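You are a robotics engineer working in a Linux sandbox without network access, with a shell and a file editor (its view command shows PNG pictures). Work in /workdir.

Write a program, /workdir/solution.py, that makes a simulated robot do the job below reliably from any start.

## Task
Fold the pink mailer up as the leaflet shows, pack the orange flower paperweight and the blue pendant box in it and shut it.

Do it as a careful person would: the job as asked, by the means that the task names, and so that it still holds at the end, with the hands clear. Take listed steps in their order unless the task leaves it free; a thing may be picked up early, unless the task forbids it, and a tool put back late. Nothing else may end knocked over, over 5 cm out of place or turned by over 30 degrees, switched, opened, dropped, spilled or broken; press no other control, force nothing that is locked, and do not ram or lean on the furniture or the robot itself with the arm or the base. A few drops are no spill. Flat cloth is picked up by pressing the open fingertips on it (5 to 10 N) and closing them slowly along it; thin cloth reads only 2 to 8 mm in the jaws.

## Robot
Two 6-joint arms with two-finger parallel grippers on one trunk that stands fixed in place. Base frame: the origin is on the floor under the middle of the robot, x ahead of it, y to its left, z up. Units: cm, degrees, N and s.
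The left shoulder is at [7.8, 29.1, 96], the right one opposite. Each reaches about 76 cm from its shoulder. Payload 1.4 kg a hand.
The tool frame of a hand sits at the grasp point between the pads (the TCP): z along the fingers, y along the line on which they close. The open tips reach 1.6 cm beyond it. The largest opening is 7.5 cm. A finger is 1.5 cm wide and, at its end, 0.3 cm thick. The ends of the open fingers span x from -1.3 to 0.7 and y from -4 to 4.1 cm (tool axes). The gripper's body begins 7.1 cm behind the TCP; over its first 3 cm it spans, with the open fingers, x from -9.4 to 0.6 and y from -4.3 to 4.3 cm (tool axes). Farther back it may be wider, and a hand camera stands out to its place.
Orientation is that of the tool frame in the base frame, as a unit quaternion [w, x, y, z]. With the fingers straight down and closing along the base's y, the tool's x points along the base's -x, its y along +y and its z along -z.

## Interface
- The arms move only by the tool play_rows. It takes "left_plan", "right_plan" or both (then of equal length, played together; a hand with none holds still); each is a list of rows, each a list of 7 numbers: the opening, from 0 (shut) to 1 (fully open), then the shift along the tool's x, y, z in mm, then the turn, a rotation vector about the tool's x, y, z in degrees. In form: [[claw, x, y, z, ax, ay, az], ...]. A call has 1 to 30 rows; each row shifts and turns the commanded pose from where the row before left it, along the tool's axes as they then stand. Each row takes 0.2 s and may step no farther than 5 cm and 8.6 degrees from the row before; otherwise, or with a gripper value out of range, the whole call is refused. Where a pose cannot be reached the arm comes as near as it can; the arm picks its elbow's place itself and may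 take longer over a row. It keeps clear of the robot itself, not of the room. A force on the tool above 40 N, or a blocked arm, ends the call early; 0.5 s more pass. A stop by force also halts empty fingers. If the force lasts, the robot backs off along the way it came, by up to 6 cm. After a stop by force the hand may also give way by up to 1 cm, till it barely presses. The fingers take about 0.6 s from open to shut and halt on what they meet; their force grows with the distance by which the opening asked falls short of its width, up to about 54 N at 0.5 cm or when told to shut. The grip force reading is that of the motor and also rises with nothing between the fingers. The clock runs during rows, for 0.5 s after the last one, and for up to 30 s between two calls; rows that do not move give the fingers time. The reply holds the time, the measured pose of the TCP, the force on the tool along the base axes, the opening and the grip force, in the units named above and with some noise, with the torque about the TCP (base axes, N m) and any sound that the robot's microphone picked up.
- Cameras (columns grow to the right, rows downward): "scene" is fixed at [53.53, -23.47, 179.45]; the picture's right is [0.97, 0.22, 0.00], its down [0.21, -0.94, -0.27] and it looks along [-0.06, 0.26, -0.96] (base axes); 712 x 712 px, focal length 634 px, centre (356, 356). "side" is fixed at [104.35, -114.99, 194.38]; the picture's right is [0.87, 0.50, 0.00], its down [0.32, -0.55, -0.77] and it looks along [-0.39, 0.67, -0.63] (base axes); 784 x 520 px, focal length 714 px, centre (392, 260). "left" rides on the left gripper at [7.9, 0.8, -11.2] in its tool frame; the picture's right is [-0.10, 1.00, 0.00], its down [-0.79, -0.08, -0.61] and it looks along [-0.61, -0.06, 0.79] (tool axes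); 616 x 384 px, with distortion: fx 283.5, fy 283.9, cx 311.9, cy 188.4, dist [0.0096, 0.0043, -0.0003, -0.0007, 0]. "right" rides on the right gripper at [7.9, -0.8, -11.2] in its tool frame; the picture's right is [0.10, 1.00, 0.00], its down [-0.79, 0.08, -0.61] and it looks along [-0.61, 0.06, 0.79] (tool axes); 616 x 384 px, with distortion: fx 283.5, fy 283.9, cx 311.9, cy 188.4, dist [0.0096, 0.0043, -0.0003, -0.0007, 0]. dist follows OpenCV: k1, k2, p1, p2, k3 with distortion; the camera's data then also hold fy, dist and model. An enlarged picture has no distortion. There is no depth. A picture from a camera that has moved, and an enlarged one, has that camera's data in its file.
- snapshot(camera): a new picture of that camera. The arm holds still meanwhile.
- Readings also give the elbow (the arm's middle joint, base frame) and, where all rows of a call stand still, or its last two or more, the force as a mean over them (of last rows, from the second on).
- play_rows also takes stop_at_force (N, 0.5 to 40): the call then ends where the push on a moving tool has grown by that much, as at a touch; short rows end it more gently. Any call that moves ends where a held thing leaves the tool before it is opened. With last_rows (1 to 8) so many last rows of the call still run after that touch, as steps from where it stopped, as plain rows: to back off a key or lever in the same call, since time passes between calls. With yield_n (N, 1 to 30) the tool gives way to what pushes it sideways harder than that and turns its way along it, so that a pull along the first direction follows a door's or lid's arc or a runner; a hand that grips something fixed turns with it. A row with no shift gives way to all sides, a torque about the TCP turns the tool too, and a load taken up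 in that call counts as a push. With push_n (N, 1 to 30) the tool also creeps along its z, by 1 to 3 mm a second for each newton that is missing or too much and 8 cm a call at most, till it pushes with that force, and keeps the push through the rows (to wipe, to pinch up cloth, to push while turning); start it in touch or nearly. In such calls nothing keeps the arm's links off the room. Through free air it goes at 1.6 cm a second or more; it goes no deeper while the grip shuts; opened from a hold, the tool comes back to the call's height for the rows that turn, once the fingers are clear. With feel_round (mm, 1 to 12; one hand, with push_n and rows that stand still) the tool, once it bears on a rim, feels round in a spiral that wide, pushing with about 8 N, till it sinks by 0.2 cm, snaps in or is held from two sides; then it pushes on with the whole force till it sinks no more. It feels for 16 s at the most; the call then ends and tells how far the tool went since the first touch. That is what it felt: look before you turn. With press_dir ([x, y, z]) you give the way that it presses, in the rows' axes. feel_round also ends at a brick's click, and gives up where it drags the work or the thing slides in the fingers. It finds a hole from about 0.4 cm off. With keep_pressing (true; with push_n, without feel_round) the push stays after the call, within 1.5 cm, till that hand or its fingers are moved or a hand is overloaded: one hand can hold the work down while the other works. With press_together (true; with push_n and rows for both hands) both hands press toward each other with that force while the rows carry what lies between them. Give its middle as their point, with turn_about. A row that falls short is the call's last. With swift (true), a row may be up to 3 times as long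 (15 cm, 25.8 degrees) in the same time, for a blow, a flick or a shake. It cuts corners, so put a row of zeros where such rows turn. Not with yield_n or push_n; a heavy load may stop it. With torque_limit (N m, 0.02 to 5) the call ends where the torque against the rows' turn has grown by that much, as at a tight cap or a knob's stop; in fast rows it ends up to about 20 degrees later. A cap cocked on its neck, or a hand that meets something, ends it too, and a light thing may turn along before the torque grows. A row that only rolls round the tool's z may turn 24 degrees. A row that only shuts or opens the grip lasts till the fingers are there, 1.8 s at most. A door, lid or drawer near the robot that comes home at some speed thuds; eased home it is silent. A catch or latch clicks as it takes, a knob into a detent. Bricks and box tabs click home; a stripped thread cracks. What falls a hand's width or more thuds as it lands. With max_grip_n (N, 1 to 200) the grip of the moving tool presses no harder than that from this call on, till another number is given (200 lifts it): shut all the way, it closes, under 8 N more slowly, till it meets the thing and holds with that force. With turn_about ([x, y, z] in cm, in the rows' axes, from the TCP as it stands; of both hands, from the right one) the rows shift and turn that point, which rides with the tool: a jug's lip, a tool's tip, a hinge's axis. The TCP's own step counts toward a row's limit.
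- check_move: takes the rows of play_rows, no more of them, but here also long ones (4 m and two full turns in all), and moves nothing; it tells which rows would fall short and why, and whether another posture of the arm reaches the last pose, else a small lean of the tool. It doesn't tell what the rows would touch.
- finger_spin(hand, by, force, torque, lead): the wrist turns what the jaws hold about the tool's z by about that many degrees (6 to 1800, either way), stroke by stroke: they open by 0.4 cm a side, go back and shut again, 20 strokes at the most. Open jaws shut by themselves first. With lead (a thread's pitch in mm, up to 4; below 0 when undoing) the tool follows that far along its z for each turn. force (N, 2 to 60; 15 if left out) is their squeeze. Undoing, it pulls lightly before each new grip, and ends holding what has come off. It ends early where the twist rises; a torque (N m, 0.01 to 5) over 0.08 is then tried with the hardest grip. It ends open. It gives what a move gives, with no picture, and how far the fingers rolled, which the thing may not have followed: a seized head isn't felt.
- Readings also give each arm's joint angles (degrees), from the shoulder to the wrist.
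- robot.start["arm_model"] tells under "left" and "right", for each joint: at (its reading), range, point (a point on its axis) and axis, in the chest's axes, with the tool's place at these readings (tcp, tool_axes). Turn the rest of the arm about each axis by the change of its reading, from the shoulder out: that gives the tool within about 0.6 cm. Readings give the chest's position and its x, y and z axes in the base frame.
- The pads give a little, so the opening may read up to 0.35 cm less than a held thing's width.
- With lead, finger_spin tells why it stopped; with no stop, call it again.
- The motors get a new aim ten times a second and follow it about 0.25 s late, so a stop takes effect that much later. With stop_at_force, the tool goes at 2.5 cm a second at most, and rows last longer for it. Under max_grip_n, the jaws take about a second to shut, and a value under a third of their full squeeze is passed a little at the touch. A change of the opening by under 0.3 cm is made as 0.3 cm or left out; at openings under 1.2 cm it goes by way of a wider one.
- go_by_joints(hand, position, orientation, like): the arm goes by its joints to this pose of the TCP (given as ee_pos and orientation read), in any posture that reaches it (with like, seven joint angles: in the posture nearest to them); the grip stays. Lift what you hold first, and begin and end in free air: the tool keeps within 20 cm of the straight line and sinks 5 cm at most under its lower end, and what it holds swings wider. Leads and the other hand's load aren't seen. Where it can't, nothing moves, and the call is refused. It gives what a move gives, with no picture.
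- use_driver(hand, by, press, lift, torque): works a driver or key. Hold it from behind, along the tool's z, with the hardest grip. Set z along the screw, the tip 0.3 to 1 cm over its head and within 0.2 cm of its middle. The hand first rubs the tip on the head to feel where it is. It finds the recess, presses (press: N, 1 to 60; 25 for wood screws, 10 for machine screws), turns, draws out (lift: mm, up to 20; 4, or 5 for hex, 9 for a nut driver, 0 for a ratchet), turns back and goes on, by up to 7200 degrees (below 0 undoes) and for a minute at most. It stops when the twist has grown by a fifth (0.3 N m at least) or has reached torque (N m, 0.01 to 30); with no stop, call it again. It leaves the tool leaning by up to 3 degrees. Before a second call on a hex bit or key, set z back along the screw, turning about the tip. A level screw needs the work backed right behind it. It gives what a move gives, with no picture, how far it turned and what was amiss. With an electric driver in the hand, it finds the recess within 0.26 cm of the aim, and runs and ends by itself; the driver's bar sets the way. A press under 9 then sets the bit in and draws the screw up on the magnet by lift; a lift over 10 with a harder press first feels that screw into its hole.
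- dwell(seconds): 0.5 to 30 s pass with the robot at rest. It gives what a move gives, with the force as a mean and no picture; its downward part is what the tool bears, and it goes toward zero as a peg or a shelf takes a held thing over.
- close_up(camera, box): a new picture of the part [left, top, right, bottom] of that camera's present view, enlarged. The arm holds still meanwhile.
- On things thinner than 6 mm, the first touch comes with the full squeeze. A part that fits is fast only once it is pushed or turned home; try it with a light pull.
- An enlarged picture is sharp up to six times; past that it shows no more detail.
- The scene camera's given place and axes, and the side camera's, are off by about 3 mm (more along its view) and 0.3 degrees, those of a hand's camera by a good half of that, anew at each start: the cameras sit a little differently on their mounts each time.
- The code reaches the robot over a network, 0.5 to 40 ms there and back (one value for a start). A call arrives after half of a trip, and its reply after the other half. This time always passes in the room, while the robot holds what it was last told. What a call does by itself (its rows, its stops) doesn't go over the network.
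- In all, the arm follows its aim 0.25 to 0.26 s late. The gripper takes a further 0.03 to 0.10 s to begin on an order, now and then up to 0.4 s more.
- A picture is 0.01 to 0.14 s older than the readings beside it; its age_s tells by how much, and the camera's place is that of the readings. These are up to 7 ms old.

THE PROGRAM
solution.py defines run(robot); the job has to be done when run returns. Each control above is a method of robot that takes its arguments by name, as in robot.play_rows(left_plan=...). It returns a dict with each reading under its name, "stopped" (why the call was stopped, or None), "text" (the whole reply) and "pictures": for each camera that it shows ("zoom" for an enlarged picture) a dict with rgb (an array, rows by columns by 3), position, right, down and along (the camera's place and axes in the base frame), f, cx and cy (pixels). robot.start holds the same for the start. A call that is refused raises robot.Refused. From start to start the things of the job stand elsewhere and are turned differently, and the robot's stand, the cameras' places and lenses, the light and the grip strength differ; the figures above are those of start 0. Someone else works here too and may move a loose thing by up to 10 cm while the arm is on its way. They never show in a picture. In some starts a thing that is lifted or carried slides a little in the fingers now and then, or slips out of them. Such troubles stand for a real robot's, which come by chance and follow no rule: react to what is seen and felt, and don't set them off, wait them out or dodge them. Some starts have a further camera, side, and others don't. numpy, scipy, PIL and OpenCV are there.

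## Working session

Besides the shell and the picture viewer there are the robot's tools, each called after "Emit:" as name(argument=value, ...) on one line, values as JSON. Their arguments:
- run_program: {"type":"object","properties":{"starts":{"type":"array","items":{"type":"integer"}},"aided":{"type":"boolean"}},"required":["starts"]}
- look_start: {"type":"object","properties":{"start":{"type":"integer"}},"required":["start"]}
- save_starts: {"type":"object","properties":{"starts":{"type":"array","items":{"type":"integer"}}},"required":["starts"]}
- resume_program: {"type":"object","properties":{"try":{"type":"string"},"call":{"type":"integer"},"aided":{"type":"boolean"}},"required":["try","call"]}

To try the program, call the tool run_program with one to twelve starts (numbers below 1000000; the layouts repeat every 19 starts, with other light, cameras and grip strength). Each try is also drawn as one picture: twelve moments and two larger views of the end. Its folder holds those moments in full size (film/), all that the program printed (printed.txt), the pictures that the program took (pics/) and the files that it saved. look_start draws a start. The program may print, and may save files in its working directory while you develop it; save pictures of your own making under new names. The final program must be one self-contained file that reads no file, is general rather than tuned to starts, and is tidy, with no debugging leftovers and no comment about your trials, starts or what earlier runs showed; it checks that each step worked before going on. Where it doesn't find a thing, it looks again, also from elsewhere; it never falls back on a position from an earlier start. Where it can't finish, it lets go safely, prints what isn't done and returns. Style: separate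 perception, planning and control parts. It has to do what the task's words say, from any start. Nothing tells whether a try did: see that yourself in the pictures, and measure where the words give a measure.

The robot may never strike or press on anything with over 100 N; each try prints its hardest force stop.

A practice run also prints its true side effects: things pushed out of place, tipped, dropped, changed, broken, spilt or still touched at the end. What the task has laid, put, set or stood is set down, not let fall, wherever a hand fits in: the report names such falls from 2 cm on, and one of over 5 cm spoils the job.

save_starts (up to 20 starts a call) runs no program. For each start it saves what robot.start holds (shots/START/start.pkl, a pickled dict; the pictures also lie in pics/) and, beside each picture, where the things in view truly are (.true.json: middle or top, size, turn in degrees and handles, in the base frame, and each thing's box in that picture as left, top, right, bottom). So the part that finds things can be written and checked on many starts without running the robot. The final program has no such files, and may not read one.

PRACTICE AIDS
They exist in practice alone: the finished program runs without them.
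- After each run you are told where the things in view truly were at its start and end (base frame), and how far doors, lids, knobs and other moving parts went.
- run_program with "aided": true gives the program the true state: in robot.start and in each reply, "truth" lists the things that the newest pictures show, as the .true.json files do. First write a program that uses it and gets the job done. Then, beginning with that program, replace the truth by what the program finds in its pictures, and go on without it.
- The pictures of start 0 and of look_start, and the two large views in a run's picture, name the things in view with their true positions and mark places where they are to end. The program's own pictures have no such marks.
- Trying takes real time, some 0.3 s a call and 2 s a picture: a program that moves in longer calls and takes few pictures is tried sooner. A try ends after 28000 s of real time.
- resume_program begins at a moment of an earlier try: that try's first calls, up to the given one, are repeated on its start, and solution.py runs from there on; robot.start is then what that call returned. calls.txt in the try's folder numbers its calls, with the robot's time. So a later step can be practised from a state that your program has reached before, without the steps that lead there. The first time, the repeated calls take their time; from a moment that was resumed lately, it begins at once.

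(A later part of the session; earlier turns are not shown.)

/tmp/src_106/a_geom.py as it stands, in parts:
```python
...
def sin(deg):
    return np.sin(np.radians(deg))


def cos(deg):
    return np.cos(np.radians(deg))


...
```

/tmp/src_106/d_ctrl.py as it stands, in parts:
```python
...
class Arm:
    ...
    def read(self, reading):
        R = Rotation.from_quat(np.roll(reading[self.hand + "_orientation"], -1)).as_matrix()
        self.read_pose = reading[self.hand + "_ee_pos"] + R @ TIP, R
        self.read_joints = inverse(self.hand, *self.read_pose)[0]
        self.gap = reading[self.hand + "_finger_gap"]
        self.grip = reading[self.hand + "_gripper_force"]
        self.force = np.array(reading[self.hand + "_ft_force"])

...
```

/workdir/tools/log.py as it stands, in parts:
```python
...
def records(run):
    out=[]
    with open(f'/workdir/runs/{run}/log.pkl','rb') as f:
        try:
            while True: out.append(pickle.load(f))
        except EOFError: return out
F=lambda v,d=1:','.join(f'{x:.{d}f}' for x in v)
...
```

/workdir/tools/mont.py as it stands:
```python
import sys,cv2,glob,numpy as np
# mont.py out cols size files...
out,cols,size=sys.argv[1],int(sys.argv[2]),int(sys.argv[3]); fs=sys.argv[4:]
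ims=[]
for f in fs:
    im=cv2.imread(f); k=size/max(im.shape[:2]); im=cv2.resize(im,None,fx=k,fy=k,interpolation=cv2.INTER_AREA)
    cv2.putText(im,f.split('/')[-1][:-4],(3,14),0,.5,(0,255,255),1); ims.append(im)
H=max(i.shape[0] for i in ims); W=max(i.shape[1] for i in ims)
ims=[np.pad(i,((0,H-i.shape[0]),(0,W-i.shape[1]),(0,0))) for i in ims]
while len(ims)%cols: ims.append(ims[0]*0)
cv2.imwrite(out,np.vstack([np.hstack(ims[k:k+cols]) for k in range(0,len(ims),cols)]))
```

```bash
cd /workdir && grep -n "PROPPED, \|CREASED\b.*=\|^PROPPED\|^SNUG\|^ROLLED" src/*.py | head -5; ./py <<'EOF'
from log import *
import glob,os
for run in sorted(glob.glob('runs/10[346]_start*')):
    run=os.path.basename(run)
    try: R=records(run)
    except Exception as e: continue
    idx=[i for i,r in enumerate(R) if r['chain'][-2:]==['crease_top','wait'] or r['chain'][-1:]==['wait'] and 'crease_top' in r['chain']]
    if not idx: continue
    i=idx[0]; r=R[i]; p=r['place']; c,s=np.cos(np.radians(p[2])),np.sin(np.radians(p[2])); A=np.array([[c,-s,0],[s,c,0],[0,0,1]]); o=np.r_[p[:2],74]
    j=max(k for k in range(i) if R[k]['chain'][-2:]==['fold_side','take_hold'])
    L=lambda r,h:F((r['arms'][h]['tip']-o)@A); AIM=lambda r,h:F((r['arms'][h]['aim']-o)@A)
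    e=next(k for k in range(i,len(R)) if 'fold_side' not in R[k]['chain'])
    click=any('click' in t for x in R[i:e] for t in x['text'])
    g=max((x['arms']['right']['grip'],x['arms']['right']['gap']) for x in R[i:e] if 'roll_in' in x['chain'] and 'steer' in x['chain']) if any('roll_in' in x['chain'] and 'steer' in x['chain'] for x in R[i:e]) else (0,0)
    print(run[4:],'pinch',L(R[j-1],'left'),'held',L(R[j],'left'),'->',L(r,'left'),'| before',L(R[i-2],'right'),'end',L(r,'right'),'aim',AIM(r,'right'),'click' if click else 'NO','grip %.0f@%.1f'%g)
EOF
```

```text
src/e_steps.py:184:PROPPED = 85  # the back wall's angle at which its ear fits under a side wall's top, and its wing is clear of it
src/e_steps.py:185:SNUG = 89  # the one at which the ear lies quite level
src/e_steps.py:186:CREASED, ROLLED = (52, 55, 36), (90, 80, 100)  # the folds of a side flap
src/e_steps.py:307:    steps = [(angle, force, mailer.folded({BACK: angle})) for angle, force in zip(np.linspace(start, PROPPED, 4)[1:], (6, 11, 13))]
src/e_steps.py:308:    for angle, force, state in steps + [(SNUG, 13, states[-1])] + [(PROPPED, 13, state) for state in states]:
start60 pinch -8.5,5.5,3.7 held -8.5,2.3,2.5 -> -8.5,2.4,2.5 | before 7.1,-0.8,7.1 end 6.4,-1.0,4.9 aim 6.8,-0.9,5.9 click grip 8@2.0
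start76 pinch -8.6,5.7,3.6 held -8.7,2.4,2.5 -> -8.6,2.3,2.5 | before 6.5,-1.2,7.1 end 5.7,-2.3,4.7 aim 6.4,-1.3,5.9 click grip 1@5.8
start77 pinch -8.5,4.9,3.5 held -8.8,1.2,1.5 -> -8.7,1.5,1.6 | before 7.2,-1.6,7.0 end 6.4,-1.9,5.0 aim 6.8,-1.7,5.9 click grip 38@1.9
start79 pinch -8.5,5.4,3.7 held -8.4,2.0,2.1 -> -9.2,2.1,1.9 | before 7.8,-1.7,6.1 end 7.7,-2.4,1.3 aim 6.7,-0.9,5.9 NO grip 0@5.8
start81 pinch -8.7,5.2,3.5 held -8.9,2.0,2.3 -> -8.8,1.9,2.3 | before 7.0,-1.2,7.1 end 6.0,-1.5,5.1 aim 6.4,-1.5,5.9 NO grip 13@2.1
start83 pinch -8.5,5.5,3.4 held -8.6,2.0,2.1 -> -8.5,2.1,2.1 | before 7.3,-1.3,6.8 end 6.5,-1.8,4.7 aim 6.8,-1.4,5.9 click grip 1@2.6
start84 pinch -8.5,5.5,3.3 held -8.6,2.4,2.1 -> -8.6,2.4,2.1 | before 7.0,-1.0,7.0 end 6.2,-1.3,5.2 aim 6.6,-1.2,5.9 click grip 4@2.2
start88 pinch -8.6,5.5,3.7 held -8.8,2.5,2.6 -> -8.6,2.4,2.6 | before 6.7,-1.1,7.1 end 6.1,-1.4,5.1 aim 6.5,-1.3,5.9 click grip 12@2.1
start89 pinch -8.6,5.5,3.5 held -8.6,2.3,2.4 -> -8.5,2.4,2.3 | before 6.9,-1.0,7.1 end 6.3,-1.5,4.5 aim 6.6,-1.1,5.9 click grip 9@2.1
start91 pinch -8.6,5.0,3.6 held -8.8,2.3,2.3 -> -8.8,2.3,2.3 | before 7.0,-0.8,7.1 end 5.9,-1.2,4.7 aim 6.5,-1.0,5.9 click grip 12@2.2
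start92 pinch -8.4,5.3,3.7 held -8.5,2.2,2.3 -> -8.5,2.3,2.3 | before 7.0,-1.2,6.8 end 6.3,-1.5,4.6 aim 6.7,-1.2,5.9 click grip 2@2.1
start93 pinch -8.5,5.2,3.8 held -8.6,2.1,2.3 -> -8.6,2.2,2.3 | before 7.0,-0.8,7.0 end 6.3,-0.9,5.2 aim 6.5,-1.2,5.9 click grip 5@2.2
start94 pinch -8.4,5.6,3.9 held -8.5,2.4,2.7 -> -8.3,2.2,2.7 | before 7.1,-1.1,6.9 end 6.4,-1.5,4.8 aim 6.8,-1.2,5.9 click grip 7@2.0
start95 pinch -8.5,5.1,3.6 held -8.8,2.0,2.3 -> -8.6,1.9,2.3 | before 6.8,-1.2,7.0 end 6.1,-2.0,4.8 aim 6.7,-1.2,5.9 click grip 17@2.0
start96 pinch -8.6,5.1,3.6 held -8.5,2.0,2.1 -> -8.5,2.1,2.1 | before 7.3,-0.8,7.0 end 6.4,-1.1,4.8 aim 6.7,-1.0,5.9 click grip 6@2.0
start97 pinch -8.4,5.8,3.5 held -8.5,2.4,2.5 -> -8.3,2.5,2.5 | before 7.0,-1.1,7.0 end 6.3,-1.5,4.9 aim 6.8,-1.2,5.9 click grip 2@3.6
start98 pinch -8.4,5.2,3.5 held -8.4,1.9,2.0 -> -8.5,2.0,1.9 | before 7.0,-1.4,7.1 end 6.3,-1.6,4.8 aim 6.7,-1.5,5.9 click grip 11@2.1
start99 pinch -8.5,5.1,3.7 held -8.6,2.1,2.3 -> -8.4,2.1,2.2 | before 6.8,-1.2,7.1 end 6.2,-1.6,4.5 aim 6.6,-1.4,5.9 NO grip 4@2.2
start100 pinch -8.5,5.2,3.6 held -8.7,2.2,2.5 -> -8.7,2.2,2.6 | before 7.0,-1.1,7.1 end 6.1,-1.2,5.0 aim 6.6,-1.2,5.9 click grip 2@2.1
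start101 pinch -8.4,5.3,3.7 held -8.5,2.2,2.6 -> -8.2,1.9,2.0 | before 7.0,-1.0,7.0 end 6.6,-1.7,4.7 aim 6.8,-1.1,5.9 NO grip 48@5.3
start102 pinch -8.5,5.1,3.2 held -8.8,1.3,1.7 -> -8.8,1.4,1.7 | before 6.9,-1.8,7.1 end 6.0,-2.2,4.7 aim 6.5,-2.0,5.9 click grip 8@2.1
start103 pinch -8.5,5.4,3.5 held -8.6,2.2,2.2 -> -8.6,2.2,2.2 | before 6.9,-1.0,6.8 end 6.2,-1.1,5.4 aim 6.6,-1.2,5.9 click grip 1@3.6
start104 pinch -8.5,5.0,3.7 held -8.6,2.0,2.3 -> -8.4,2.0,2.2 | before 7.0,-0.9,7.2 end 6.4,-1.3,4.6 aim 6.7,-1.1,5.9 click grip 9@2.0
start105 pinch -8.4,5.3,3.7 held -8.5,2.3,2.3 -> -8.4,2.4,2.4 | before 7.4,-1.0,7.1 end 6.6,-1.3,5.2 aim 7.1,-1.1,5.9 click grip 13@2.1
start106 pinch -8.5,5.1,3.3 held -8.7,1.9,2.1 -> -8.6,1.9,2.0 | before 7.0,-1.2,7.0 end 6.4,-1.9,4.7 aim 6.7,-1.4,5.9 click grip 6@2.1
start107 pinch -8.6,4.9,3.4 held -9.0,1.6,2.1 -> -8.9,1.7,2.0 | before 6.7,-1.6,7.0 end 6.0,-2.0,4.8 aim 6.5,-1.7,5.9 click grip 2@2.2
start108 pinch -8.6,5.4,3.7 held -8.6,2.1,2.3 -> -8.6,2.1,2.2 | before 6.9,-1.1,6.9 end 6.2,-1.4,4.7 aim 6.6,-1.2,5.9 click grip 12@2.1
start109 pinch -8.7,5.1,3.5 held -8.6,2.2,2.0 -> -8.5,2.1,2.0 | before 6.5,-0.9,6.8 end 5.9,-0.9,5.3 aim 6.3,-1.0,5.9 click grip 18@2.0
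start110 pinch -8.5,5.1,3.4 held -8.8,1.8,2.0 -> -8.7,1.8,2.0 | before 7.0,-1.3,6.9 end 6.2,-1.6,4.8 aim 6.6,-1.3,5.9 click grip 1@2.2
start111 pinch -8.6,5.5,3.5 held -8.8,2.2,2.1 -> -8.6,2.2,2.1 | before 6.9,-1.0,7.0 end 6.2,-1.2,4.8 aim 6.6,-1.2,5.9 NO grip 7@2.0
```

```bash
cd /workdir && cat > tools/callpics.py <<'EOF'
"""pictures taken at a call: pics_at(run,n)"""
import glob,os,re
from log import records
def calls(run): return open(f'/workdir/runs/{run}/calls.txt').read().split('\n')
def pic_of(run,n):
    """the file of the picture taken by call n (close_up)"""
    k=0
    files=sorted(glob.glob(f'/workdir/runs/{run}/pics/*.png'),key=lambda f:int(os.path.basename(f).split('_')[0]))
    return files
EOF
sed -n 383,392p runs/106_start101/calls.txt | cut -c1-150; ls runs/106_start101/pics/*.png | xargs -n1 basename | awk -F_ '$1>=380 && $1<=470' | tr '\n' ' '; grep -n "def slip" -A16 src/b_eyes.py; grep -n "def in_place" -A8 src/b_eyes.py
```

```text
383 690.2 s play_rows
384 690.9 s play_rows
385 694.7 s play_rows
386 705.2 s dwell
387 708.6 s play_rows
388 708.6 s close_up
389 712.1 s play_rows
390 712.9 s play_rows
391 713.6 s play_rows
392 715.5 s play_rows
381_zoom.png 390_zoom.png 391_zoom.png 392_zoom.png 393_scene.png 395_zoom.png 399_zoom.png 407_zoom.png 426_zoom.png 82:    def slip(self, mailer):
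83-        """How far the middle of the mailer has slid, as far as that is clearly seen."""
84-        view = self.view_of(mailer)
85-        seen = fit_place(view, mailer)
86-        share, count = agreement(view, seen)
87-        return (seen.origin - mailer.origin) * (share > 0.45 and count > 60 and np.linalg.norm(seen.origin - mailer.origin) < 2.5)
88-
89-    def mounting_error(self, hand, views):
90-        """How far a hand's camera sits from its given place, by where it sees the open fingers, and how unsure that is."""
91-        (place, axes), lens = self.mounts[hand], self.lenses[hand]
92-        ends = (FINGER_ENDS - place) @ axes
93-        pixels = lambda shift: lens.centre + lens.f * (ends - shift)[:, :2] / (ends - shift)[:, 2:]
94-        seen = np.array([[find_finger_end(view, near) for near in pixels(0)] for view in views]).reshape(-1, 2, 2)
95-        if np.isfinite(seen).sum(0).min() < 2:
96-            return np.zeros(3), 0.2
97-        return least_squares(lambda shift: (pixels(shift) - np.nanmedian(seen, 0)).ravel(), np.zeros(3)).x, 0.04
98-
75:    def in_place(self, mailer):
76-        """Whether the mailer still lies where it is taken to be."""
77-        view = self.view_of(mailer)
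78-        seen = fit_place(view, mailer)
79-        share, count = agreement(view, seen)
80-        return count < 40 or share > 0.4 and np.linalg.norm(seen.origin - mailer.origin) < 0.45 and abs(seen.yaw - mailer.yaw) < 2
81-
82-    def slip(self, mailer):
83-        """How far the middle of the mailer has slid, as far as that is clearly seen."""
```

```bash
cd /workdir && rm tools/callpics.py; ls runs/106_start101/pics/*.png | xargs -n1 basename | awk -F_ '$1>=427 && $1<=500' | tr '\n' ' '; python3 tools/mont.py pics/m.png 2 620 runs/106_start101/pics/{399,407,426}_zoom.png $(ls runs/106_start101/pics/*_zoom.png | awk -F/ '{split($4,a,"_"); if (a[1]>427) print}' | head -1)
```

```text
486_zoom.png 487_scene.png 488_zoom.png 489_zoom.png 490_zoom.png 491_zoom.png 494_zoom.png 497_scene.png 499_zoom.png 
```

View /workdir/pics/m.png

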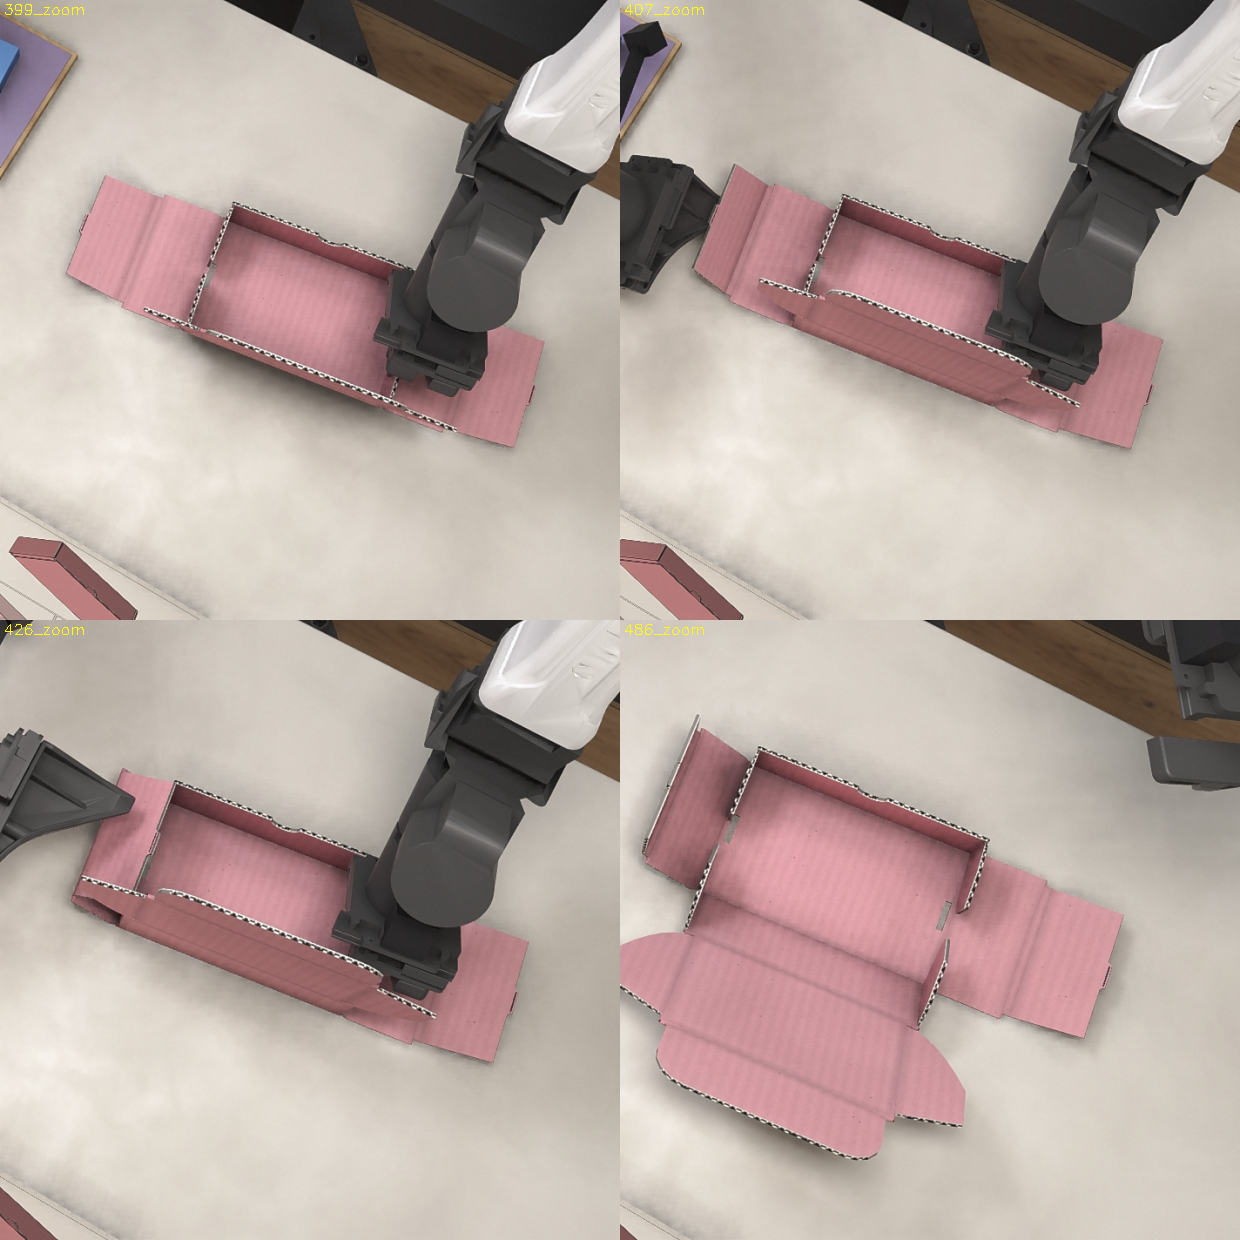

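```bash
cd /workdir && cat tools/propk.py; sed -n 1,281p src/b_sight.py | grep -n "^def \|^class "; grep -n "def fit_place" -A60 src/b_sight.py
```

```text
"""propk.py RUN...: back wall's angle in the slip views of side steps"""
import sys; sys.path.insert(0,'/workdir/tools')
from relook import *
from log import records
def fitK(v,m):
    best=max((m.folded({BACK:a}) for a in range(70,101,2)),key=lambda s:Edges(s,v,.3,carried_by(BACK)).support)
    st=lambda x:nudged(best,x[:3]).folded({BACK:best.folds[BACK]+x[3]})
    return st(adjust(lambda x:[(st(x),v)],[.5,.5,1.5,3],(.7,.45,.3)))
for run in sys.argv[1:]:
    R={r['n']:r for r in records(run)}; P=pictures(run); M=marks(run); out={}
    for k in sorted(P):
        a,b=R.get(k-1),R.get(k+1)
        if a and b and 'fold_side' in a['chain'] and 'fold_side' in b['chain'] and 'approach' not in a['chain']:
            mk=max(m for m in M if m<k); job=load(run,mk); m=job.mailer
            if m.folds['right outer wall']>80: continue
            for h,x in a['arms'].items(): job.hands.arms[h].aim=Pose(x['tip'],x['R'],x['gap'])
            v=view(job,'scene',P[k]); n=len(out.setdefault(mk,[]))
            fl=[{}, dict(zip(side_flap('right'),(10,9,33))), dict(zip(side_flap('right'),CREASED))][min(n,2)]
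            s=m.folded({BACK:85,**fl}); s=fitK(v,fit_place(v,s)); h=a['arms']['left']
            if n==0: R0=h['R']; K0=marked(run,mk).folds[BACK]
            out[mk].append('K%.0f(%.2f) hand%+.0f d%s'%(s.folds[BACK],agreement(v,s)[0],rot_log(h['R']@R0.T)@m.way(1,0),','.join('%.1f'%x for x in (*((s.origin-m.origin)@m.axes)[:2],s.yaw-m.yaw))))
    for mk,o in out.items(): print(run,mk,'K0 %.0f/%.0f L %.0f'%(load(run,mk).mailer.folds[BACK],marked(run,mk).folds[BACK],load(run,mk).mailer.folds[LID]),' | '.join(o))
6:class View:
58:def opened(mask, width):
63:def patches(mask, least=30):
72:def rim_samples():
85:def slab(name):
97:def rim_points(mailer, which):
102:def cast_rays(mailer, eye, targets):
117:class Edges:
158:def adjust(model, spreads, reaches, start=None):
174:def search_mailer(view, mailer, turns):
193:def carried_by(panel):
198:def nudged(mailer, x):
204:def panned(view, twist):
208:def aimed(view, mailer, spread, reaches):
213:def fit_place(view, mailer):
217:def cover(view, mailer):
227:def fold_options(mailer, panel):
238:def search_fold(views, mailer, panel):
248:def is_covered(view, mailer, panel):
253:def ill_fitting(views, mailer):
260:def fit_mailer(above, others, mailer, doubtful=()):
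278:def agreement(view, mailer, reach=0.3):
213:def fit_place(view, mailer):
214-    return nudged(mailer, adjust(lambda x: [(nudged(mailer, x), view)], [1, 1, 3], (1.2, 0.7, 0.45, 0.3)))
215-
216-
217-def cover(view, mailer):
218-    """By how many square cm the pink outweighs the rest within the mailer's outline; on its base, anything may lie."""
219-    shape = np.zeros(view.pink.shape, np.uint8)
220-    for name, (origin, axes) in mailer.frames().items():
221-        corners = origin + PANELS[name][3] @ axes.T
222-        cv2.fillPoly(shape, [np.int32(8 * view.project(corners))], 2 if name == "base" else 1, shift=3)
223-    votes = np.where(shape == 2, 1, 2 * view.pink - 1)[(shape > 0) & (view.hidden < 0.5)]
224-    return votes.sum() * (view.depth(mailer.origin) / view.f) ** 2
225-
226-
227-def fold_options(mailer, panel):
228-    """The folds that a panel may have, each with those that may go with it."""
229-    lowest = 0 if PANELS[panel][0] == "base" else -52 if "ear" in panel or panel == "lid" else -12
230-    for angle in np.arange(lowest, 121, 2 if panel in ("back wall", "lid") else 4):
231-        yield {panel: angle}
232-        if panel == "lid" and 60 < angle < 88:
233-            yield {panel: angle, "tuck flap": np.interp(angle, [60, 68, 91], [107, 102, 88])}
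234-        if "outer wall" in panel and angle < 70:
235-            yield from (dict(zip(carried_by(panel), (angle, *folds))) for folds in ((0, 25), (55, 36)))
236-
237-
238-def search_fold(views, mailer, panel):
239-    """The mailer with a panel so folded that it, and what hangs on it, matches the views best."""
240-
241-    def likeness(state):
242-        support = sum(Edges(state, view, 0.25, PANELS if panel == "lid" else carried_by(panel)).support + 0.6 * cover(view, state) for view in views)
243-        return support - sum(abs(state.folds[name] - mailer.folds[name]) for name in PANELS) / 30
244-
245-    return max((mailer.folded(folds) for folds in fold_options(mailer, panel)), key=likeness)
246-
247-
248-def is_covered(view, mailer, panel):
249-    points = rim_points(mailer, RIM_PANELS == list(PANELS).index(panel))[0]
250-    return view.read(view.hidden, view.project(points[None]), 1).mean() > 0.5
251-
252-
253-def ill_fitting(views, mailer):
254-    """The panels whose borders aren't where the views should show them."""
255-    edges = [Edges(mailer, view, 0.3) for view in views]
256-    matches, panels = np.concatenate([e.matches for e in edges]), np.concatenate([RIM_PANELS[e.which] for e in edges])
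257-    return [name for k, name in enumerate(PANELS) if k and (panels == k).sum() > 8 and matches[panels == k].mean() < 0.3]
258-
259-
260-def fit_mailer(above, others, mailer, doubtful=()):
261-    """The mailer as views show it, from a guess that may be far out at the folds of the doubtful panels."""
262-    mailer = fit_place(above, mailer)
263-    others = [aimed(view, mailer, 0.5, (0.8, 0.5, 0.3)) for view in others]
264-    for panel in doubtful:
265-        mailer = search_fold((above, *others), mailer, panel)
266-    spreads = [0.5, 0.5, 2] + [6 if name in doubtful else 2.5 for name in PANELS][1:]
267-
268-    def model(x):
269-        state, twists = nudged(mailer, x[:len(spreads)]), x[len(spreads):].reshape(-1, 3)
270-        return [(state, above)] + [(state, panned(view, twist)) for view, twist in zip(others, twists)]
271-
272-    fitted = model(adjust(model, spreads + [0.3] * 3 * len(others), (0.6, 0.45, 0.3, 0.2, 0.2)))
273-    mailer, views = fitted[0][0], [view for _, view in fitted]
```

```bash
cd /workdir && time python3 tools/propk.py 106_start1{00,01,02,03,04,05,06,07,08,09,10,11} 103_start77 104_start98 104_start99 2>&1 | cut -c1-230; sed -n 72,213p src/b_sight.py
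```

```text
106_start100 397 K0 41/39 L -3 K85(0.92) hand+0 d-0.1,-0.1,0.6 | K86(0.91) hand+0 d-0.2,-0.2,0.2 | K86(0.77) hand-0 d-0.6,-0.9,-4.1
106_start101 356 K0 39/38 L -2 K83(0.86) hand+0 d0.1,-0.0,-0.1 | K93(0.88) hand-0 d0.0,-0.1,-0.6 | K93(0.81) hand-1 d0.2,-0.1,-0.7
106_start101 483 K0 46/46 L -1 K85(0.93) hand+0 d0.0,-0.1,0.1 | K83(0.67) hand+0 d0.0,-0.1,-0.0 | K83(0.67) hand+0 d0.0,-0.1,-0.2
106_start101 583 K0 46/46 L -1 K82(0.84) hand+0 d0.1,-0.2,0.3
106_start101 636 K0 48/49 L 0 K81(0.83) hand+0 d0.0,-0.2,0.2
106_start101 697 K0 47/48 L 0 K83(0.86) hand+0 d-0.0,-0.1,0.0
106_start101 776 K0 47/47 L -0 K82(0.83) hand+0 d0.1,-0.0,-0.1
106_start102 423 K0 35/35 L -1 K84(0.92) hand+0 d-0.2,-0.9,1.6 | K85(0.91) hand+1 d-0.3,-0.9,1.0 | K85(0.90) hand+0 d-0.5,-1.2,-1.3
106_start103 435 K0 36/35 L -3 K85(0.91) hand+0 d-0.1,0.0,1.6 | K86(0.88) hand+1 d-0.2,-0.1,1.1 | K86(0.86) hand+0 d-0.5,-0.5,-2.3
106_start104 361 K0 42/41 L -2 K85(0.92) hand+0 d-0.0,-0.1,0.4 | K86(0.91) hand+0 d-0.1,-0.1,0.1 | K86(0.82) hand+0 d-0.2,-0.3,-1.4
106_start105 492 K0 42/43 L 1 K85(0.89) hand+0 d0.4,0.0,0.2 | K86(0.88) hand+1 d0.3,-0.1,-0.3 | K86(0.92) hand+0 d0.1,-0.4,-2.5
106_start106 393 K0 36/36 L -1 K86(0.91) hand+0 d-0.0,-0.2,1.6 | K86(0.88) hand+0 d-0.1,-0.3,0.8 | K86(0.92) hand-0 d-0.2,-0.5,-0.7
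106_start107 435 K0 40/41 L -0 K85(0.90) hand+0 d-0.2,-0.6,1.6 | K85(0.88) hand+1 d-0.3,-0.6,1.1 | K85(0.83) hand+0 d-0.4,-0.8,-0.1
106_start108 381 K0 37/36 L -2 K85(0.92) hand+0 d-0.1,0.0,1.0 | K86(0.92) hand+1 d-0.1,-0.0,0.7 | K86(0.93) hand+0 d-0.3,-0.2,-1.2
106_start109 520 K0 42/42 L -1 K84(0.89) hand+0 d-0.4,0.1,0.9 | K85(0.90) hand+1 d-0.5,0.0,0.6 | K86(0.92) hand+1 d-1.0,-0.8,-5.0
106_start110 471 K0 40/40 L -0 K85(0.93) hand+0 d-0.2,-0.3,1.0 | K86(0.92) hand+1 d-0.2,-0.2,1.1 | K86(0.79) hand+0 d-0.3,-0.5,-0.5
106_start111 419 K0 36/35 L -1 K85(0.91) hand+0 d-0.1,0.0,1.0 | K86(0.89) hand+0 d-0.2,-0.1,-0.0 | K86(0.71) hand+0 d-0.3,-0.4,-1.6
106_start111 508 K0 48/48 L -0 K85(0.89) hand+0 d-0.1,-0.1,1.3
103_start77 501 K0 42/42 L -1 K90(0.93) hand+0 d-0.1,-0.2,2.5 | K89(0.92) hand+1 d-0.1,-0.2,2.6 | K90(0.89) hand+1 d-0.5,-0.8,-1.8
104_start98 368 K0 39/38 L -2 K80(0.86) hand+0 d0.1,-0.2,1.0 | K86(0.89) hand+1 d-0.1,-0.3,0.2 | K87(0.81) hand-0 d-0.3,-0.5,-1.9
104_start99 433 K0 42/42 L 0 K85(0.95) hand+0 d0.0,-0.1,0.3 | K86(0.91) hand+1 d-0.2,-0.3,-1.2 | K86(0.92) hand+1 d-0.3,-0.4,-2.2
104_start99 505 K0 44/45 L 1 K85(0.89) hand+0 d0.1,-0.2,0.1
def rim_samples():
    """Points along the rims of both faces of all panels: their panels, places on the blank, and directions.

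    The slits between the ears and the side flaps are left out, because they look pink themselves.
    """
    samples, by_a_slit = [], lambda point: 5.2 < abs(point[1]) < 5.6 and 8.4 < abs(point[0]) < 13.3
    for k, (_, _, _, outline) in enumerate(PANELS.values()):
        for a, b in zip(outline, np.roll(outline, -1, 0)):
            count = max(1, round(np.linalg.norm(b - a) / 0.6))
            samples += [(k, a + (n + 0.5) / count * (b - a) + face * CARD / 2 * Z, unit(b - a)) for n in range(count) for face in (1, -1)]
    return [np.array(column) for column in zip(*(sample for sample in samples if not by_a_slit(sample[1])))]


def slab(name):
    """The planes that bound a panel, and which of them look pink: the faces and creases do, the cut edges don't."""
    hull = ConvexHull(PANELS[name][3][:, :2])
    outside = hull.points[hull.simplices].mean(1) + 0.1 * hull.equations[:, :2]
    creases = np.any([(outside @ sides[:, :2].T + sides[:, 2]).max(1) < 0 for sides in PANEL_SIDES.values()], 0)
    return np.r_[np.insert(hull.equations, 2, 0, 1), [[0, 0, 1, -CARD / 2], [0, 0, -1, -CARD / 2]]], np.r_[creases, True, True]


RIM_PANELS, RIM_POINTS, RIM_WAYS = rim_samples()
SLABS = {name: slab(name) for name in PANELS}


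def rim_points(mailer, which):
    origins, axes = (np.array(part)[RIM_PANELS[which]] for part in zip(*mailer.frames().values()))
    return origins + apply(axes, RIM_POINTS[which]), apply(axes, RIM_WAYS[which])


def cast_rays(mailer, eye, targets):
    """How far each ray from an eye through a target gets, and whether it ends on pink."""
    rays = unit(targets - eye)
    reach, pink = np.full(len(rays), np.inf), np.zeros(len(rays), bool)
    for name, (origin, axes) in mailer.frames().items():
        planes, coloured = SLABS[name]
        rate = rays @ axes @ planes[:, :3].T + 1e-12
        crossing = -((eye - origin) @ axes @ planes[:, :3].T + planes[:, 3]) / rate
        entries = np.where(rate < 0, crossing, 0)
        entry = entries.max(1)
        hit = (entry < np.where(rate > 0, crossing, np.inf).min(1)) & (entry < reach)
        reach[hit], pink[hit] = entry[hit], coloured[entries[hit].argmax(1)]
    return reach, pink


class Edges:
    """The borders of pink that a view should show of the mailer, each matched with one within reach in the picture."""

    def __init__(self, mailer, view, reach, panels=PANELS):
        which = np.flatnonzero(np.isin(RIM_PANELS, [list(PANELS).index(name) for name in panels]))
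        points, ways = rim_points(mailer, which)
        across, margin = unit(np.cross(ways, points - view.eye)), max(reach / 3, 0.07)
        (near, pink), (far, other) = (cast_rays(mailer, view.eye, points + s * margin * across) for s in (1, -1))
        shown = (pink != other) & (np.minimum(near, far) > np.linalg.norm(points - view.eye, axis=1) - 0.5 - 3 * margin)
        steps = np.linspace(-1, 1, 25) * (reach + 2 * margin)
        lines = view.project(points[:, None] + steps[:, None] * (np.where(pink, -1, 1)[:, None] * across)[:, None])
        shown &= (view.depth(points) > 4) & (view.read(view.hidden, lines, 1).max(1) < 0.5)
        profile, span = view.read(view.pink, lines)[shown], max(1, round(12 * margin / (reach + 2 * margin)))
        fall = profile[:, :-2 * span] - profile[:, 2 * span:]
        middles = steps[span:-span]
        peak = (fall - 0.2 * (middles / reach) ** 2).argmax(1)
        self.strength = fall[np.arange(len(fall)), peak]
        weights = np.maximum(fall - 0.4 * self.strength[:, None], 1e-6) * (np.abs(middles - middles[peak, None]) < 1.5 * margin)
        self.offsets = weights @ middles / weights.sum(1)
        pixels_per_cm = (lines[shown, 13] - lines[shown, 11]) / (steps[13] - steps[11])
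        self.found = lines[shown, 12] + self.offsets[:, None] * pixels_per_cm
        normals = unit(view.project(points + 0.05 * ways) - view.project(points))[shown, ::-1] * [1, -1]
        self.gauge = normals * view.depth(points[shown])[:, None] / view.f
        self.which, self.reach = which[shown], reach
        self.cells = np.round(lines[shown, 12] * view.depth(mailer.origin) / view.f / 0.7) @ [1, 1000]

    def misses(self, mailer, view):
        """How far the matched borders lie from those of a mailer, in cm."""
        return ((view.project(rim_points(mailer, self.which)[0]) - self.found) * self.gauge).sum(1)

    @property
    def matches(self):
        return np.clip(self.strength / 0.5, 0, 1) * np.exp(-((self.offsets / self.reach) ** 2))

    @property
    def support(self):
        """The borders that the picture bears out, less those that it doesn't; those that coincide in it count once."""
        _, cell, counts = np.unique(self.cells, return_inverse=True, return_counts=True)
        return ((self.matches - 0.4) / counts[cell]).sum()


def adjust(model, spreads, reaches, start=None):
    """The values for which a model, which gives pairs of mailer and view, fits the pictures; spreads say how far from zero they are likely."""
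    x, spreads = np.zeros(len(spreads)) if start is None else start.copy(), np.array(spreads, float)
    for reach in reaches:
        edges = [Edges(mailer, view, reach) for mailer, view in model(x)]
        misses = lambda x: np.concatenate([e.misses(*pair) for e, pair in zip(edges, model(x))])
        miss, trust = misses(x), np.concatenate([np.clip(e.strength / 0.4 - 0.5, 0, 1) for e in edges])
        slopes = np.array([(misses(x + 0.01 * step) - miss) / 0.01 for step in np.diag(spreads)]).T
        scale, change = max(reach / 4, 0.06), np.zeros(len(x))
        for wide in (3, 2, 1, 1, 1):
            weights = trust / ((wide * scale) ** 2 + (miss + slopes @ change) ** 2) / 4
            change = -np.linalg.solve(slopes.T * weights @ slopes + np.eye(len(x)), slopes.T * weights @ miss + x / spreads)
        x += change * spreads
    return x


def search_mailer(view, mailer, turns):
    """The place, anywhere in a view, at which the mailer's shape covers the pink best."""
    cell, count = 0.4, 170
    pink = view.pink - 0.4 * (1 - view.pink) * (1 - view.hidden)
    reach = np.linspace(-1, 1, 2 * count + 1) * count * cell
    seen = view.read(pink, view.project(mailer.origin + reach[:, None, None] * Y + reach[:, None] * X))
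    options = []
    for angle in turns:
        turned, shape = Mailer(mailer.origin, mailer.yaw + angle, mailer.folds), np.zeros((count + 1, count + 1), np.float32)
        for name, (origin, axes) in turned.frames().items():
            shadow = view.on_level(view.project(origin + PANELS[name][3] @ axes.T), TABLE) - mailer.origin
            cv2.fillPoly(shape, [np.int32(8 * (shadow[:, :2] / cell + count / 2))], 1, shift=3)
        shape -= 0.5 * (cv2.dilate(shape, np.ones((5, 5))) - shape)
        _, score, _, corner = cv2.minMaxLoc(cv2.matchTemplate(seen, shape, cv2.TM_CCORR))
        options.append((score, angle, corner))
    _, angle, corner = max(options)
    return Mailer(mailer.origin[:2] + (np.array(corner) - count / 2) * cell, mailer.yaw + angle, mailer.folds)


def carried_by(panel):
    """A panel and all that hang on it."""
    return [panel] + [name for child, (parent, *_) in PANELS.items() if parent == panel for name in carried_by(child)]


def nudged(mailer, x):
    """A mailer with its place, its turn and, as far as they are given, its folds changed."""
    changes = np.r_[0, x[3:], np.zeros(len(PANELS))]
    return Mailer(mailer.origin[:2] + x[:2], mailer.yaw + x[2], {name: fold + change for (name, fold), change in zip(mailer.folds.items(), changes)})


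def panned(view, twist):
    return view.moved(view.eye, 0, rot_exp(twist))


def aimed(view, mailer, spread, reaches):
    """A view with its camera so turned that it shows the mailer in its place."""
    return panned(view, adjust(lambda x: [(mailer, panned(view, x))], [spread] * 3, reaches))


def fit_place(view, mailer):
real	0m15.798s
user	0m15.576s
sys	0m0.132s
```

```bash
cd /workdir; python3 tools/log.py 106_start109 1041 1068 l | grep -v travel | cut -c1-160; ls runs/106_start109/pics/*.png | xargs -n1 basename | sort -n | tail -8 | tr '\n' ' '; ./py <<'EOF'
from log import *
import glob,os
for run in sorted(glob.glob('runs/10[346]_start*')+glob.glob('runs/097_start*')):
    run=os.path.basename(run)
    try: R=records(run)
    except Exception as e: continue
    out=[]
    for i,r in enumerate(R):
        if r['chain'][-2:]==['shut_lid','wait']:
            p=r['place']; c,s=np.cos(np.radians(p[2])),np.sin(np.radians(p[2])); A=np.array([[c,-s,0],[s,c,0],[0,0,1]]); o=np.r_[p[:2],74]
            h='left' if 'left_plan' in R[i-1]['kw'] else 'right'
            out.append(F((R[i-2]['arms'][h]['tip']-o)@A)+'>'+F((r['arms'][h]['tip']-o)@A)+' f%.0f'%r['arms'][h]['force'][2])
    if out: print(run,out)
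EOF
```

```text
1044 shut_lid>trim |L 0.3,-2.0,15.9 lag -0.3,0.0,-0.1 ld 0,0,0 f 4,6,2 g 7.51/0
1045 shut_lid>trim |L -0.0,-2.1,15.5 lag 0.0,0.1,0.3 ld 0,0,0 f -1,0,-2 g 7.51/0
1046 shut_lid |L -0.1,-2.0,10.8 lag 0.1,0.0,-0.0 ld 0,0,0 f -0,-0,-2 g 7.51/0
1047 steer>work |L -0.1,-3.2,9.3 lag 0.1,-0.3,0.2 ld 0,0,-2 f -4,-6,-1 g 7.51/0
1048 steer>work |L -0.1,-3.2,9.3 lag 0.1,-0.2,0.2 ld 0,-0,-1 f -2,-5,-2 g 7.51/0
1049 steer>work |L -0.1,-3.0,9.4 lag 0.1,0.5,0.1 ld 0,-1,-1 f 3,6,-1 g 5.54/0
1050 steer>work |L -0.1,-2.9,9.4 lag 0.1,0.4,0.1 ld 0,-0,-1 f 3,5,-1 g 5.54/1
1051 steer>work |L -0.0,-2.3,9.4 lag 0.0,0.3,0.0 ld 0,0,-2 f 4,7,-2 g 4.13/2
1052 steer>work |L -0.0,-2.3,9.4 lag 0.0,0.3,0.0 ld 0,0,-2 f 4,8,-2 g 4.13/1
1053 steer>work |L -0.0,-1.9,9.4 lag 0.0,0.3,-0.1 ld 0,1,-2 f -1,2,-6 g 3.21/4
1054 steer>work |L -0.0,-1.4,9.4 lag 0.0,-0.1,-0.1 ld 0,1,-2 f 1,3,-4 g 3.19/3
1055 steer>work |L 0.0,-1.9,7.9 lag -0.0,-0.3,0.0 ld 0,1,-3 f -4,-5,-2 g 3.29/4
1056 steer>work |L 0.1,-1.9,7.9 lag -0.1,-0.4,0.1 ld 0,0,-3 f -2,-4,-1 g 3.29/4
1057 steer>work |L 0.1,-2.5,6.5 lag -0.1,-0.3,-0.1 ld 0,0,-4 f -2,-5,-3 g 3.67/4
1058 steer>work |L 0.1,-2.5,6.4 lag -0.1,-0.3,-0.0 ld 0,-0,-3 f -3,-5,-0 g 3.67/4
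1059 steer>work |L -0.0,-3.1,6.2 lag 0.0,-0.4,-0.0 ld 0,-1,-3 f 4,2,-3 g 4.59/0
1060 steer>work |L 0.1,-3.4,6.1 lag -0.1,-0.1,0.0 ld 0,-1,-3 f 5,5,-4 g 4.59/0
1061 steer>work |L 0.0,-3.5,5.6 lag -0.0,-0.0,0.0 ld 0,-1,-4 f 4,4,-5 g 4.59/0
1062 shut_lid>work |L 0.1,-3.5,5.2 lag -0.1,-0.1,0.4 ld 0,0,-18 f -1,0,-20 g 4.56/0
1063 shut_lid>wait |L 0.1,-3.5,5.2 lag -0.1,-0.1,0.4 ld 0,0,-18 f 0,2,-20 g 4.56/0
1064 shut_lid>work |L -0.0,-4.5,9.6 lag 0.0,-0.4,0.0 ld 0,0,0 f 0,-1,4 g 7.37/0
1072_zoom.png 1087_zoom.png 1088_zoom.png 1089_zoom.png 1091_zoom.png 1114_zoom.png 1115_zoom.png 1116_zoom.png 097_start57 ['0.1,-3.5,5.5>0.1,-3.4,5.3 f21']
097_start58 ['0.0,-3.3,5.4>0.0,-3.4,5.1 f20']
097_start59 ['0.1,-3.2,5.6>0.1,-3.0,5.4 f19']
097_start61 ['0.1,-3.2,5.5>0.2,-3.0,5.5 f22']
097_start63 ['0.2,-3.7,5.6>0.2,-3.7,5.6 f23']
097_start67 ['-0.2,-3.5,5.5>-0.2,-3.4,5.1 f19']
097_start69 ['0.1,-3.3,5.6>0.1,-3.1,5.4 f21']
097_start72 ['0.0,-3.3,5.4>0.1,-3.3,5.2 f20']
097_start75 ['0.3,-3.6,5.6>0.3,-3.6,5.4 f22']
103_start60 ['0.1,-3.3,5.6>-0.0,-3.0,5.4 f21']
103_start76 ['0.1,-3.4,5.5>0.1,-3.2,5.4 f21']
103_start77 ['0.1,-3.5,5.4>0.1,-3.5,5.1 f20']
103_start83 ['0.2,-3.4,5.5>0.2,-3.3,5.3 f20']
103_start84 ['0.1,-3.4,5.5>0.2,-3.3,5.4 f20']
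104_start88 ['0.2,-3.4,5.6>0.3,-3.3,5.4 f21']
104_start91 ['0.0,-3.3,5.6>0.1,-3.3,5.2 f20']
104_start92 ['0.1,-3.3,5.7>0.1,-3.1,5.1 f19', '0.1,-3.6,5.5>-0.1,-3.8,5.1 f20', '0.1,-3.5,5.4>0.2,-3.5,5.1 f19']
104_start93 ['0.1,-3.3,5.5>0.1,-3.3,5.3 f20']
104_start94 ['0.2,-2.0,7.4>0.3,-0.7,6.6 f23', '0.1,-3.2,5.6>0.1,-3.1,5.4 f22']
104_start95 ['0.0,-3.5,5.5>0.0,-3.4,5.3 f21']
104_start96 ['-0.0,-3.4,5.7>0.0,-3.4,5.0 f19']
104_start97 ['0.3,-3.3,5.6>0.4,-3.3,5.4 f22']
104_start98 ['0.2,-3.4,6.1>0.1,-3.3,5.7 f21', '0.3,-3.5,6.2>-0.0,-3.7,5.6 f22', '0.3,-3.4,6.3>0.1,-3.6,5.8 f19']
104_start99 ['0.1,-3.4,5.5>0.1,-3.2,5.4 f21']
106_start103 ['0.2,-3.6,5.5>0.3,-3.6,5.4 f22']
106_start104 ['-0.1,-3.4,5.6>-0.0,-3.3,5.1 f19']
106_start105 ['0.2,-3.7,5.5>0.1,-3.8,5.2 f20']
106_start106 ['0.0,-3.5,5.6>0.0,-3.4,5.3 f20']
106_start108 ['0.2,-3.2,6.1>0.3,-3.1,5.7 f21']
106_start109 ['0.0,-3.5,5.6>0.1,-3.5,5.2 f20']
106_start110 ['0.0,-3.4,5.6>-0.0,-3.4,5.2 f20']
106_start111 ['0.0,-3.3,5.5>-0.0,-3.2,5.0 f19']
```

```bash
cd /workdir && python3 tools/mont.py pics/m.png 3 520 runs/106_start109/pics/111{4,5,6}_zoom.png $(ls runs/106_start110/pics/*_zoom.png | sort -t/ -k4 -n | tail -3); cat tools/relook.py | head -50; sed -n 273,281p src/b_sight.py
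```

```text
"""replays the pictures of a look"""
import os; os.environ['OMP_NUM_THREADS']=os.environ['OPENBLAS_NUM_THREADS']='1'
import sys; sys.path.insert(0,'/workdir/tools')
from lib import *
def pictures(run):
    L=[l.split() for l in open(f'/workdir/runs/{run}/calls.txt')]; calls=[int(l[0]) for l in L if l[3] in('snapshot','close_up')]
    files=[f for f in sorted(glob.glob(f'/workdir/runs/{run}/pics/*.png'),key=lambda f:int(f.split('/')[-1].split('_')[0])) if '/000_' not in f]
    return dict(zip(calls[::-1],files[::-1]))
class Replay:
    def __init__(s,files): s.files=list(files)
    def snapshot(s,camera): return {'pictures':{camera:pic(s.files.pop(0))}}
    def close_up(s,camera,box): return {'pictures':{'zoom':pic(s.files.pop(0))}}
def view(job,camera,file):
    job.eyes.robot=Replay([file]); job.eyes.window=lambda *a:None; return job.eyes.view(camera)
def truth(run,call): return marked(run,call)
def look_views(run,call):
    job=load(run,call); P=pictures(run); c=call-('scene' in P[call].split('/')[-1])
    return job,[view(job,cam,P[k]) for cam,k in zip(('scene','left','right'),range(c-2,c+1))],[P[k] for k in range(c-2,c+1)]
    mailer, views = fitted[0][0], [view for _, view in fitted]
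    more = [panel for panel in ill_fitting(views, mailer) if panel not in doubtful]
    return fit_mailer(above, views[1:], mailer, [panel for panel in PANELS if panel in (*doubtful, *more)]) if more else mailer


def agreement(view, mailer, reach=0.3):
    """The share of the mailer's borders that a view shows in their places, and their number."""
    matches = Edges(mailer, view, reach).matches
    return matches.sum() / (len(matches) + 5), len(matches)
```

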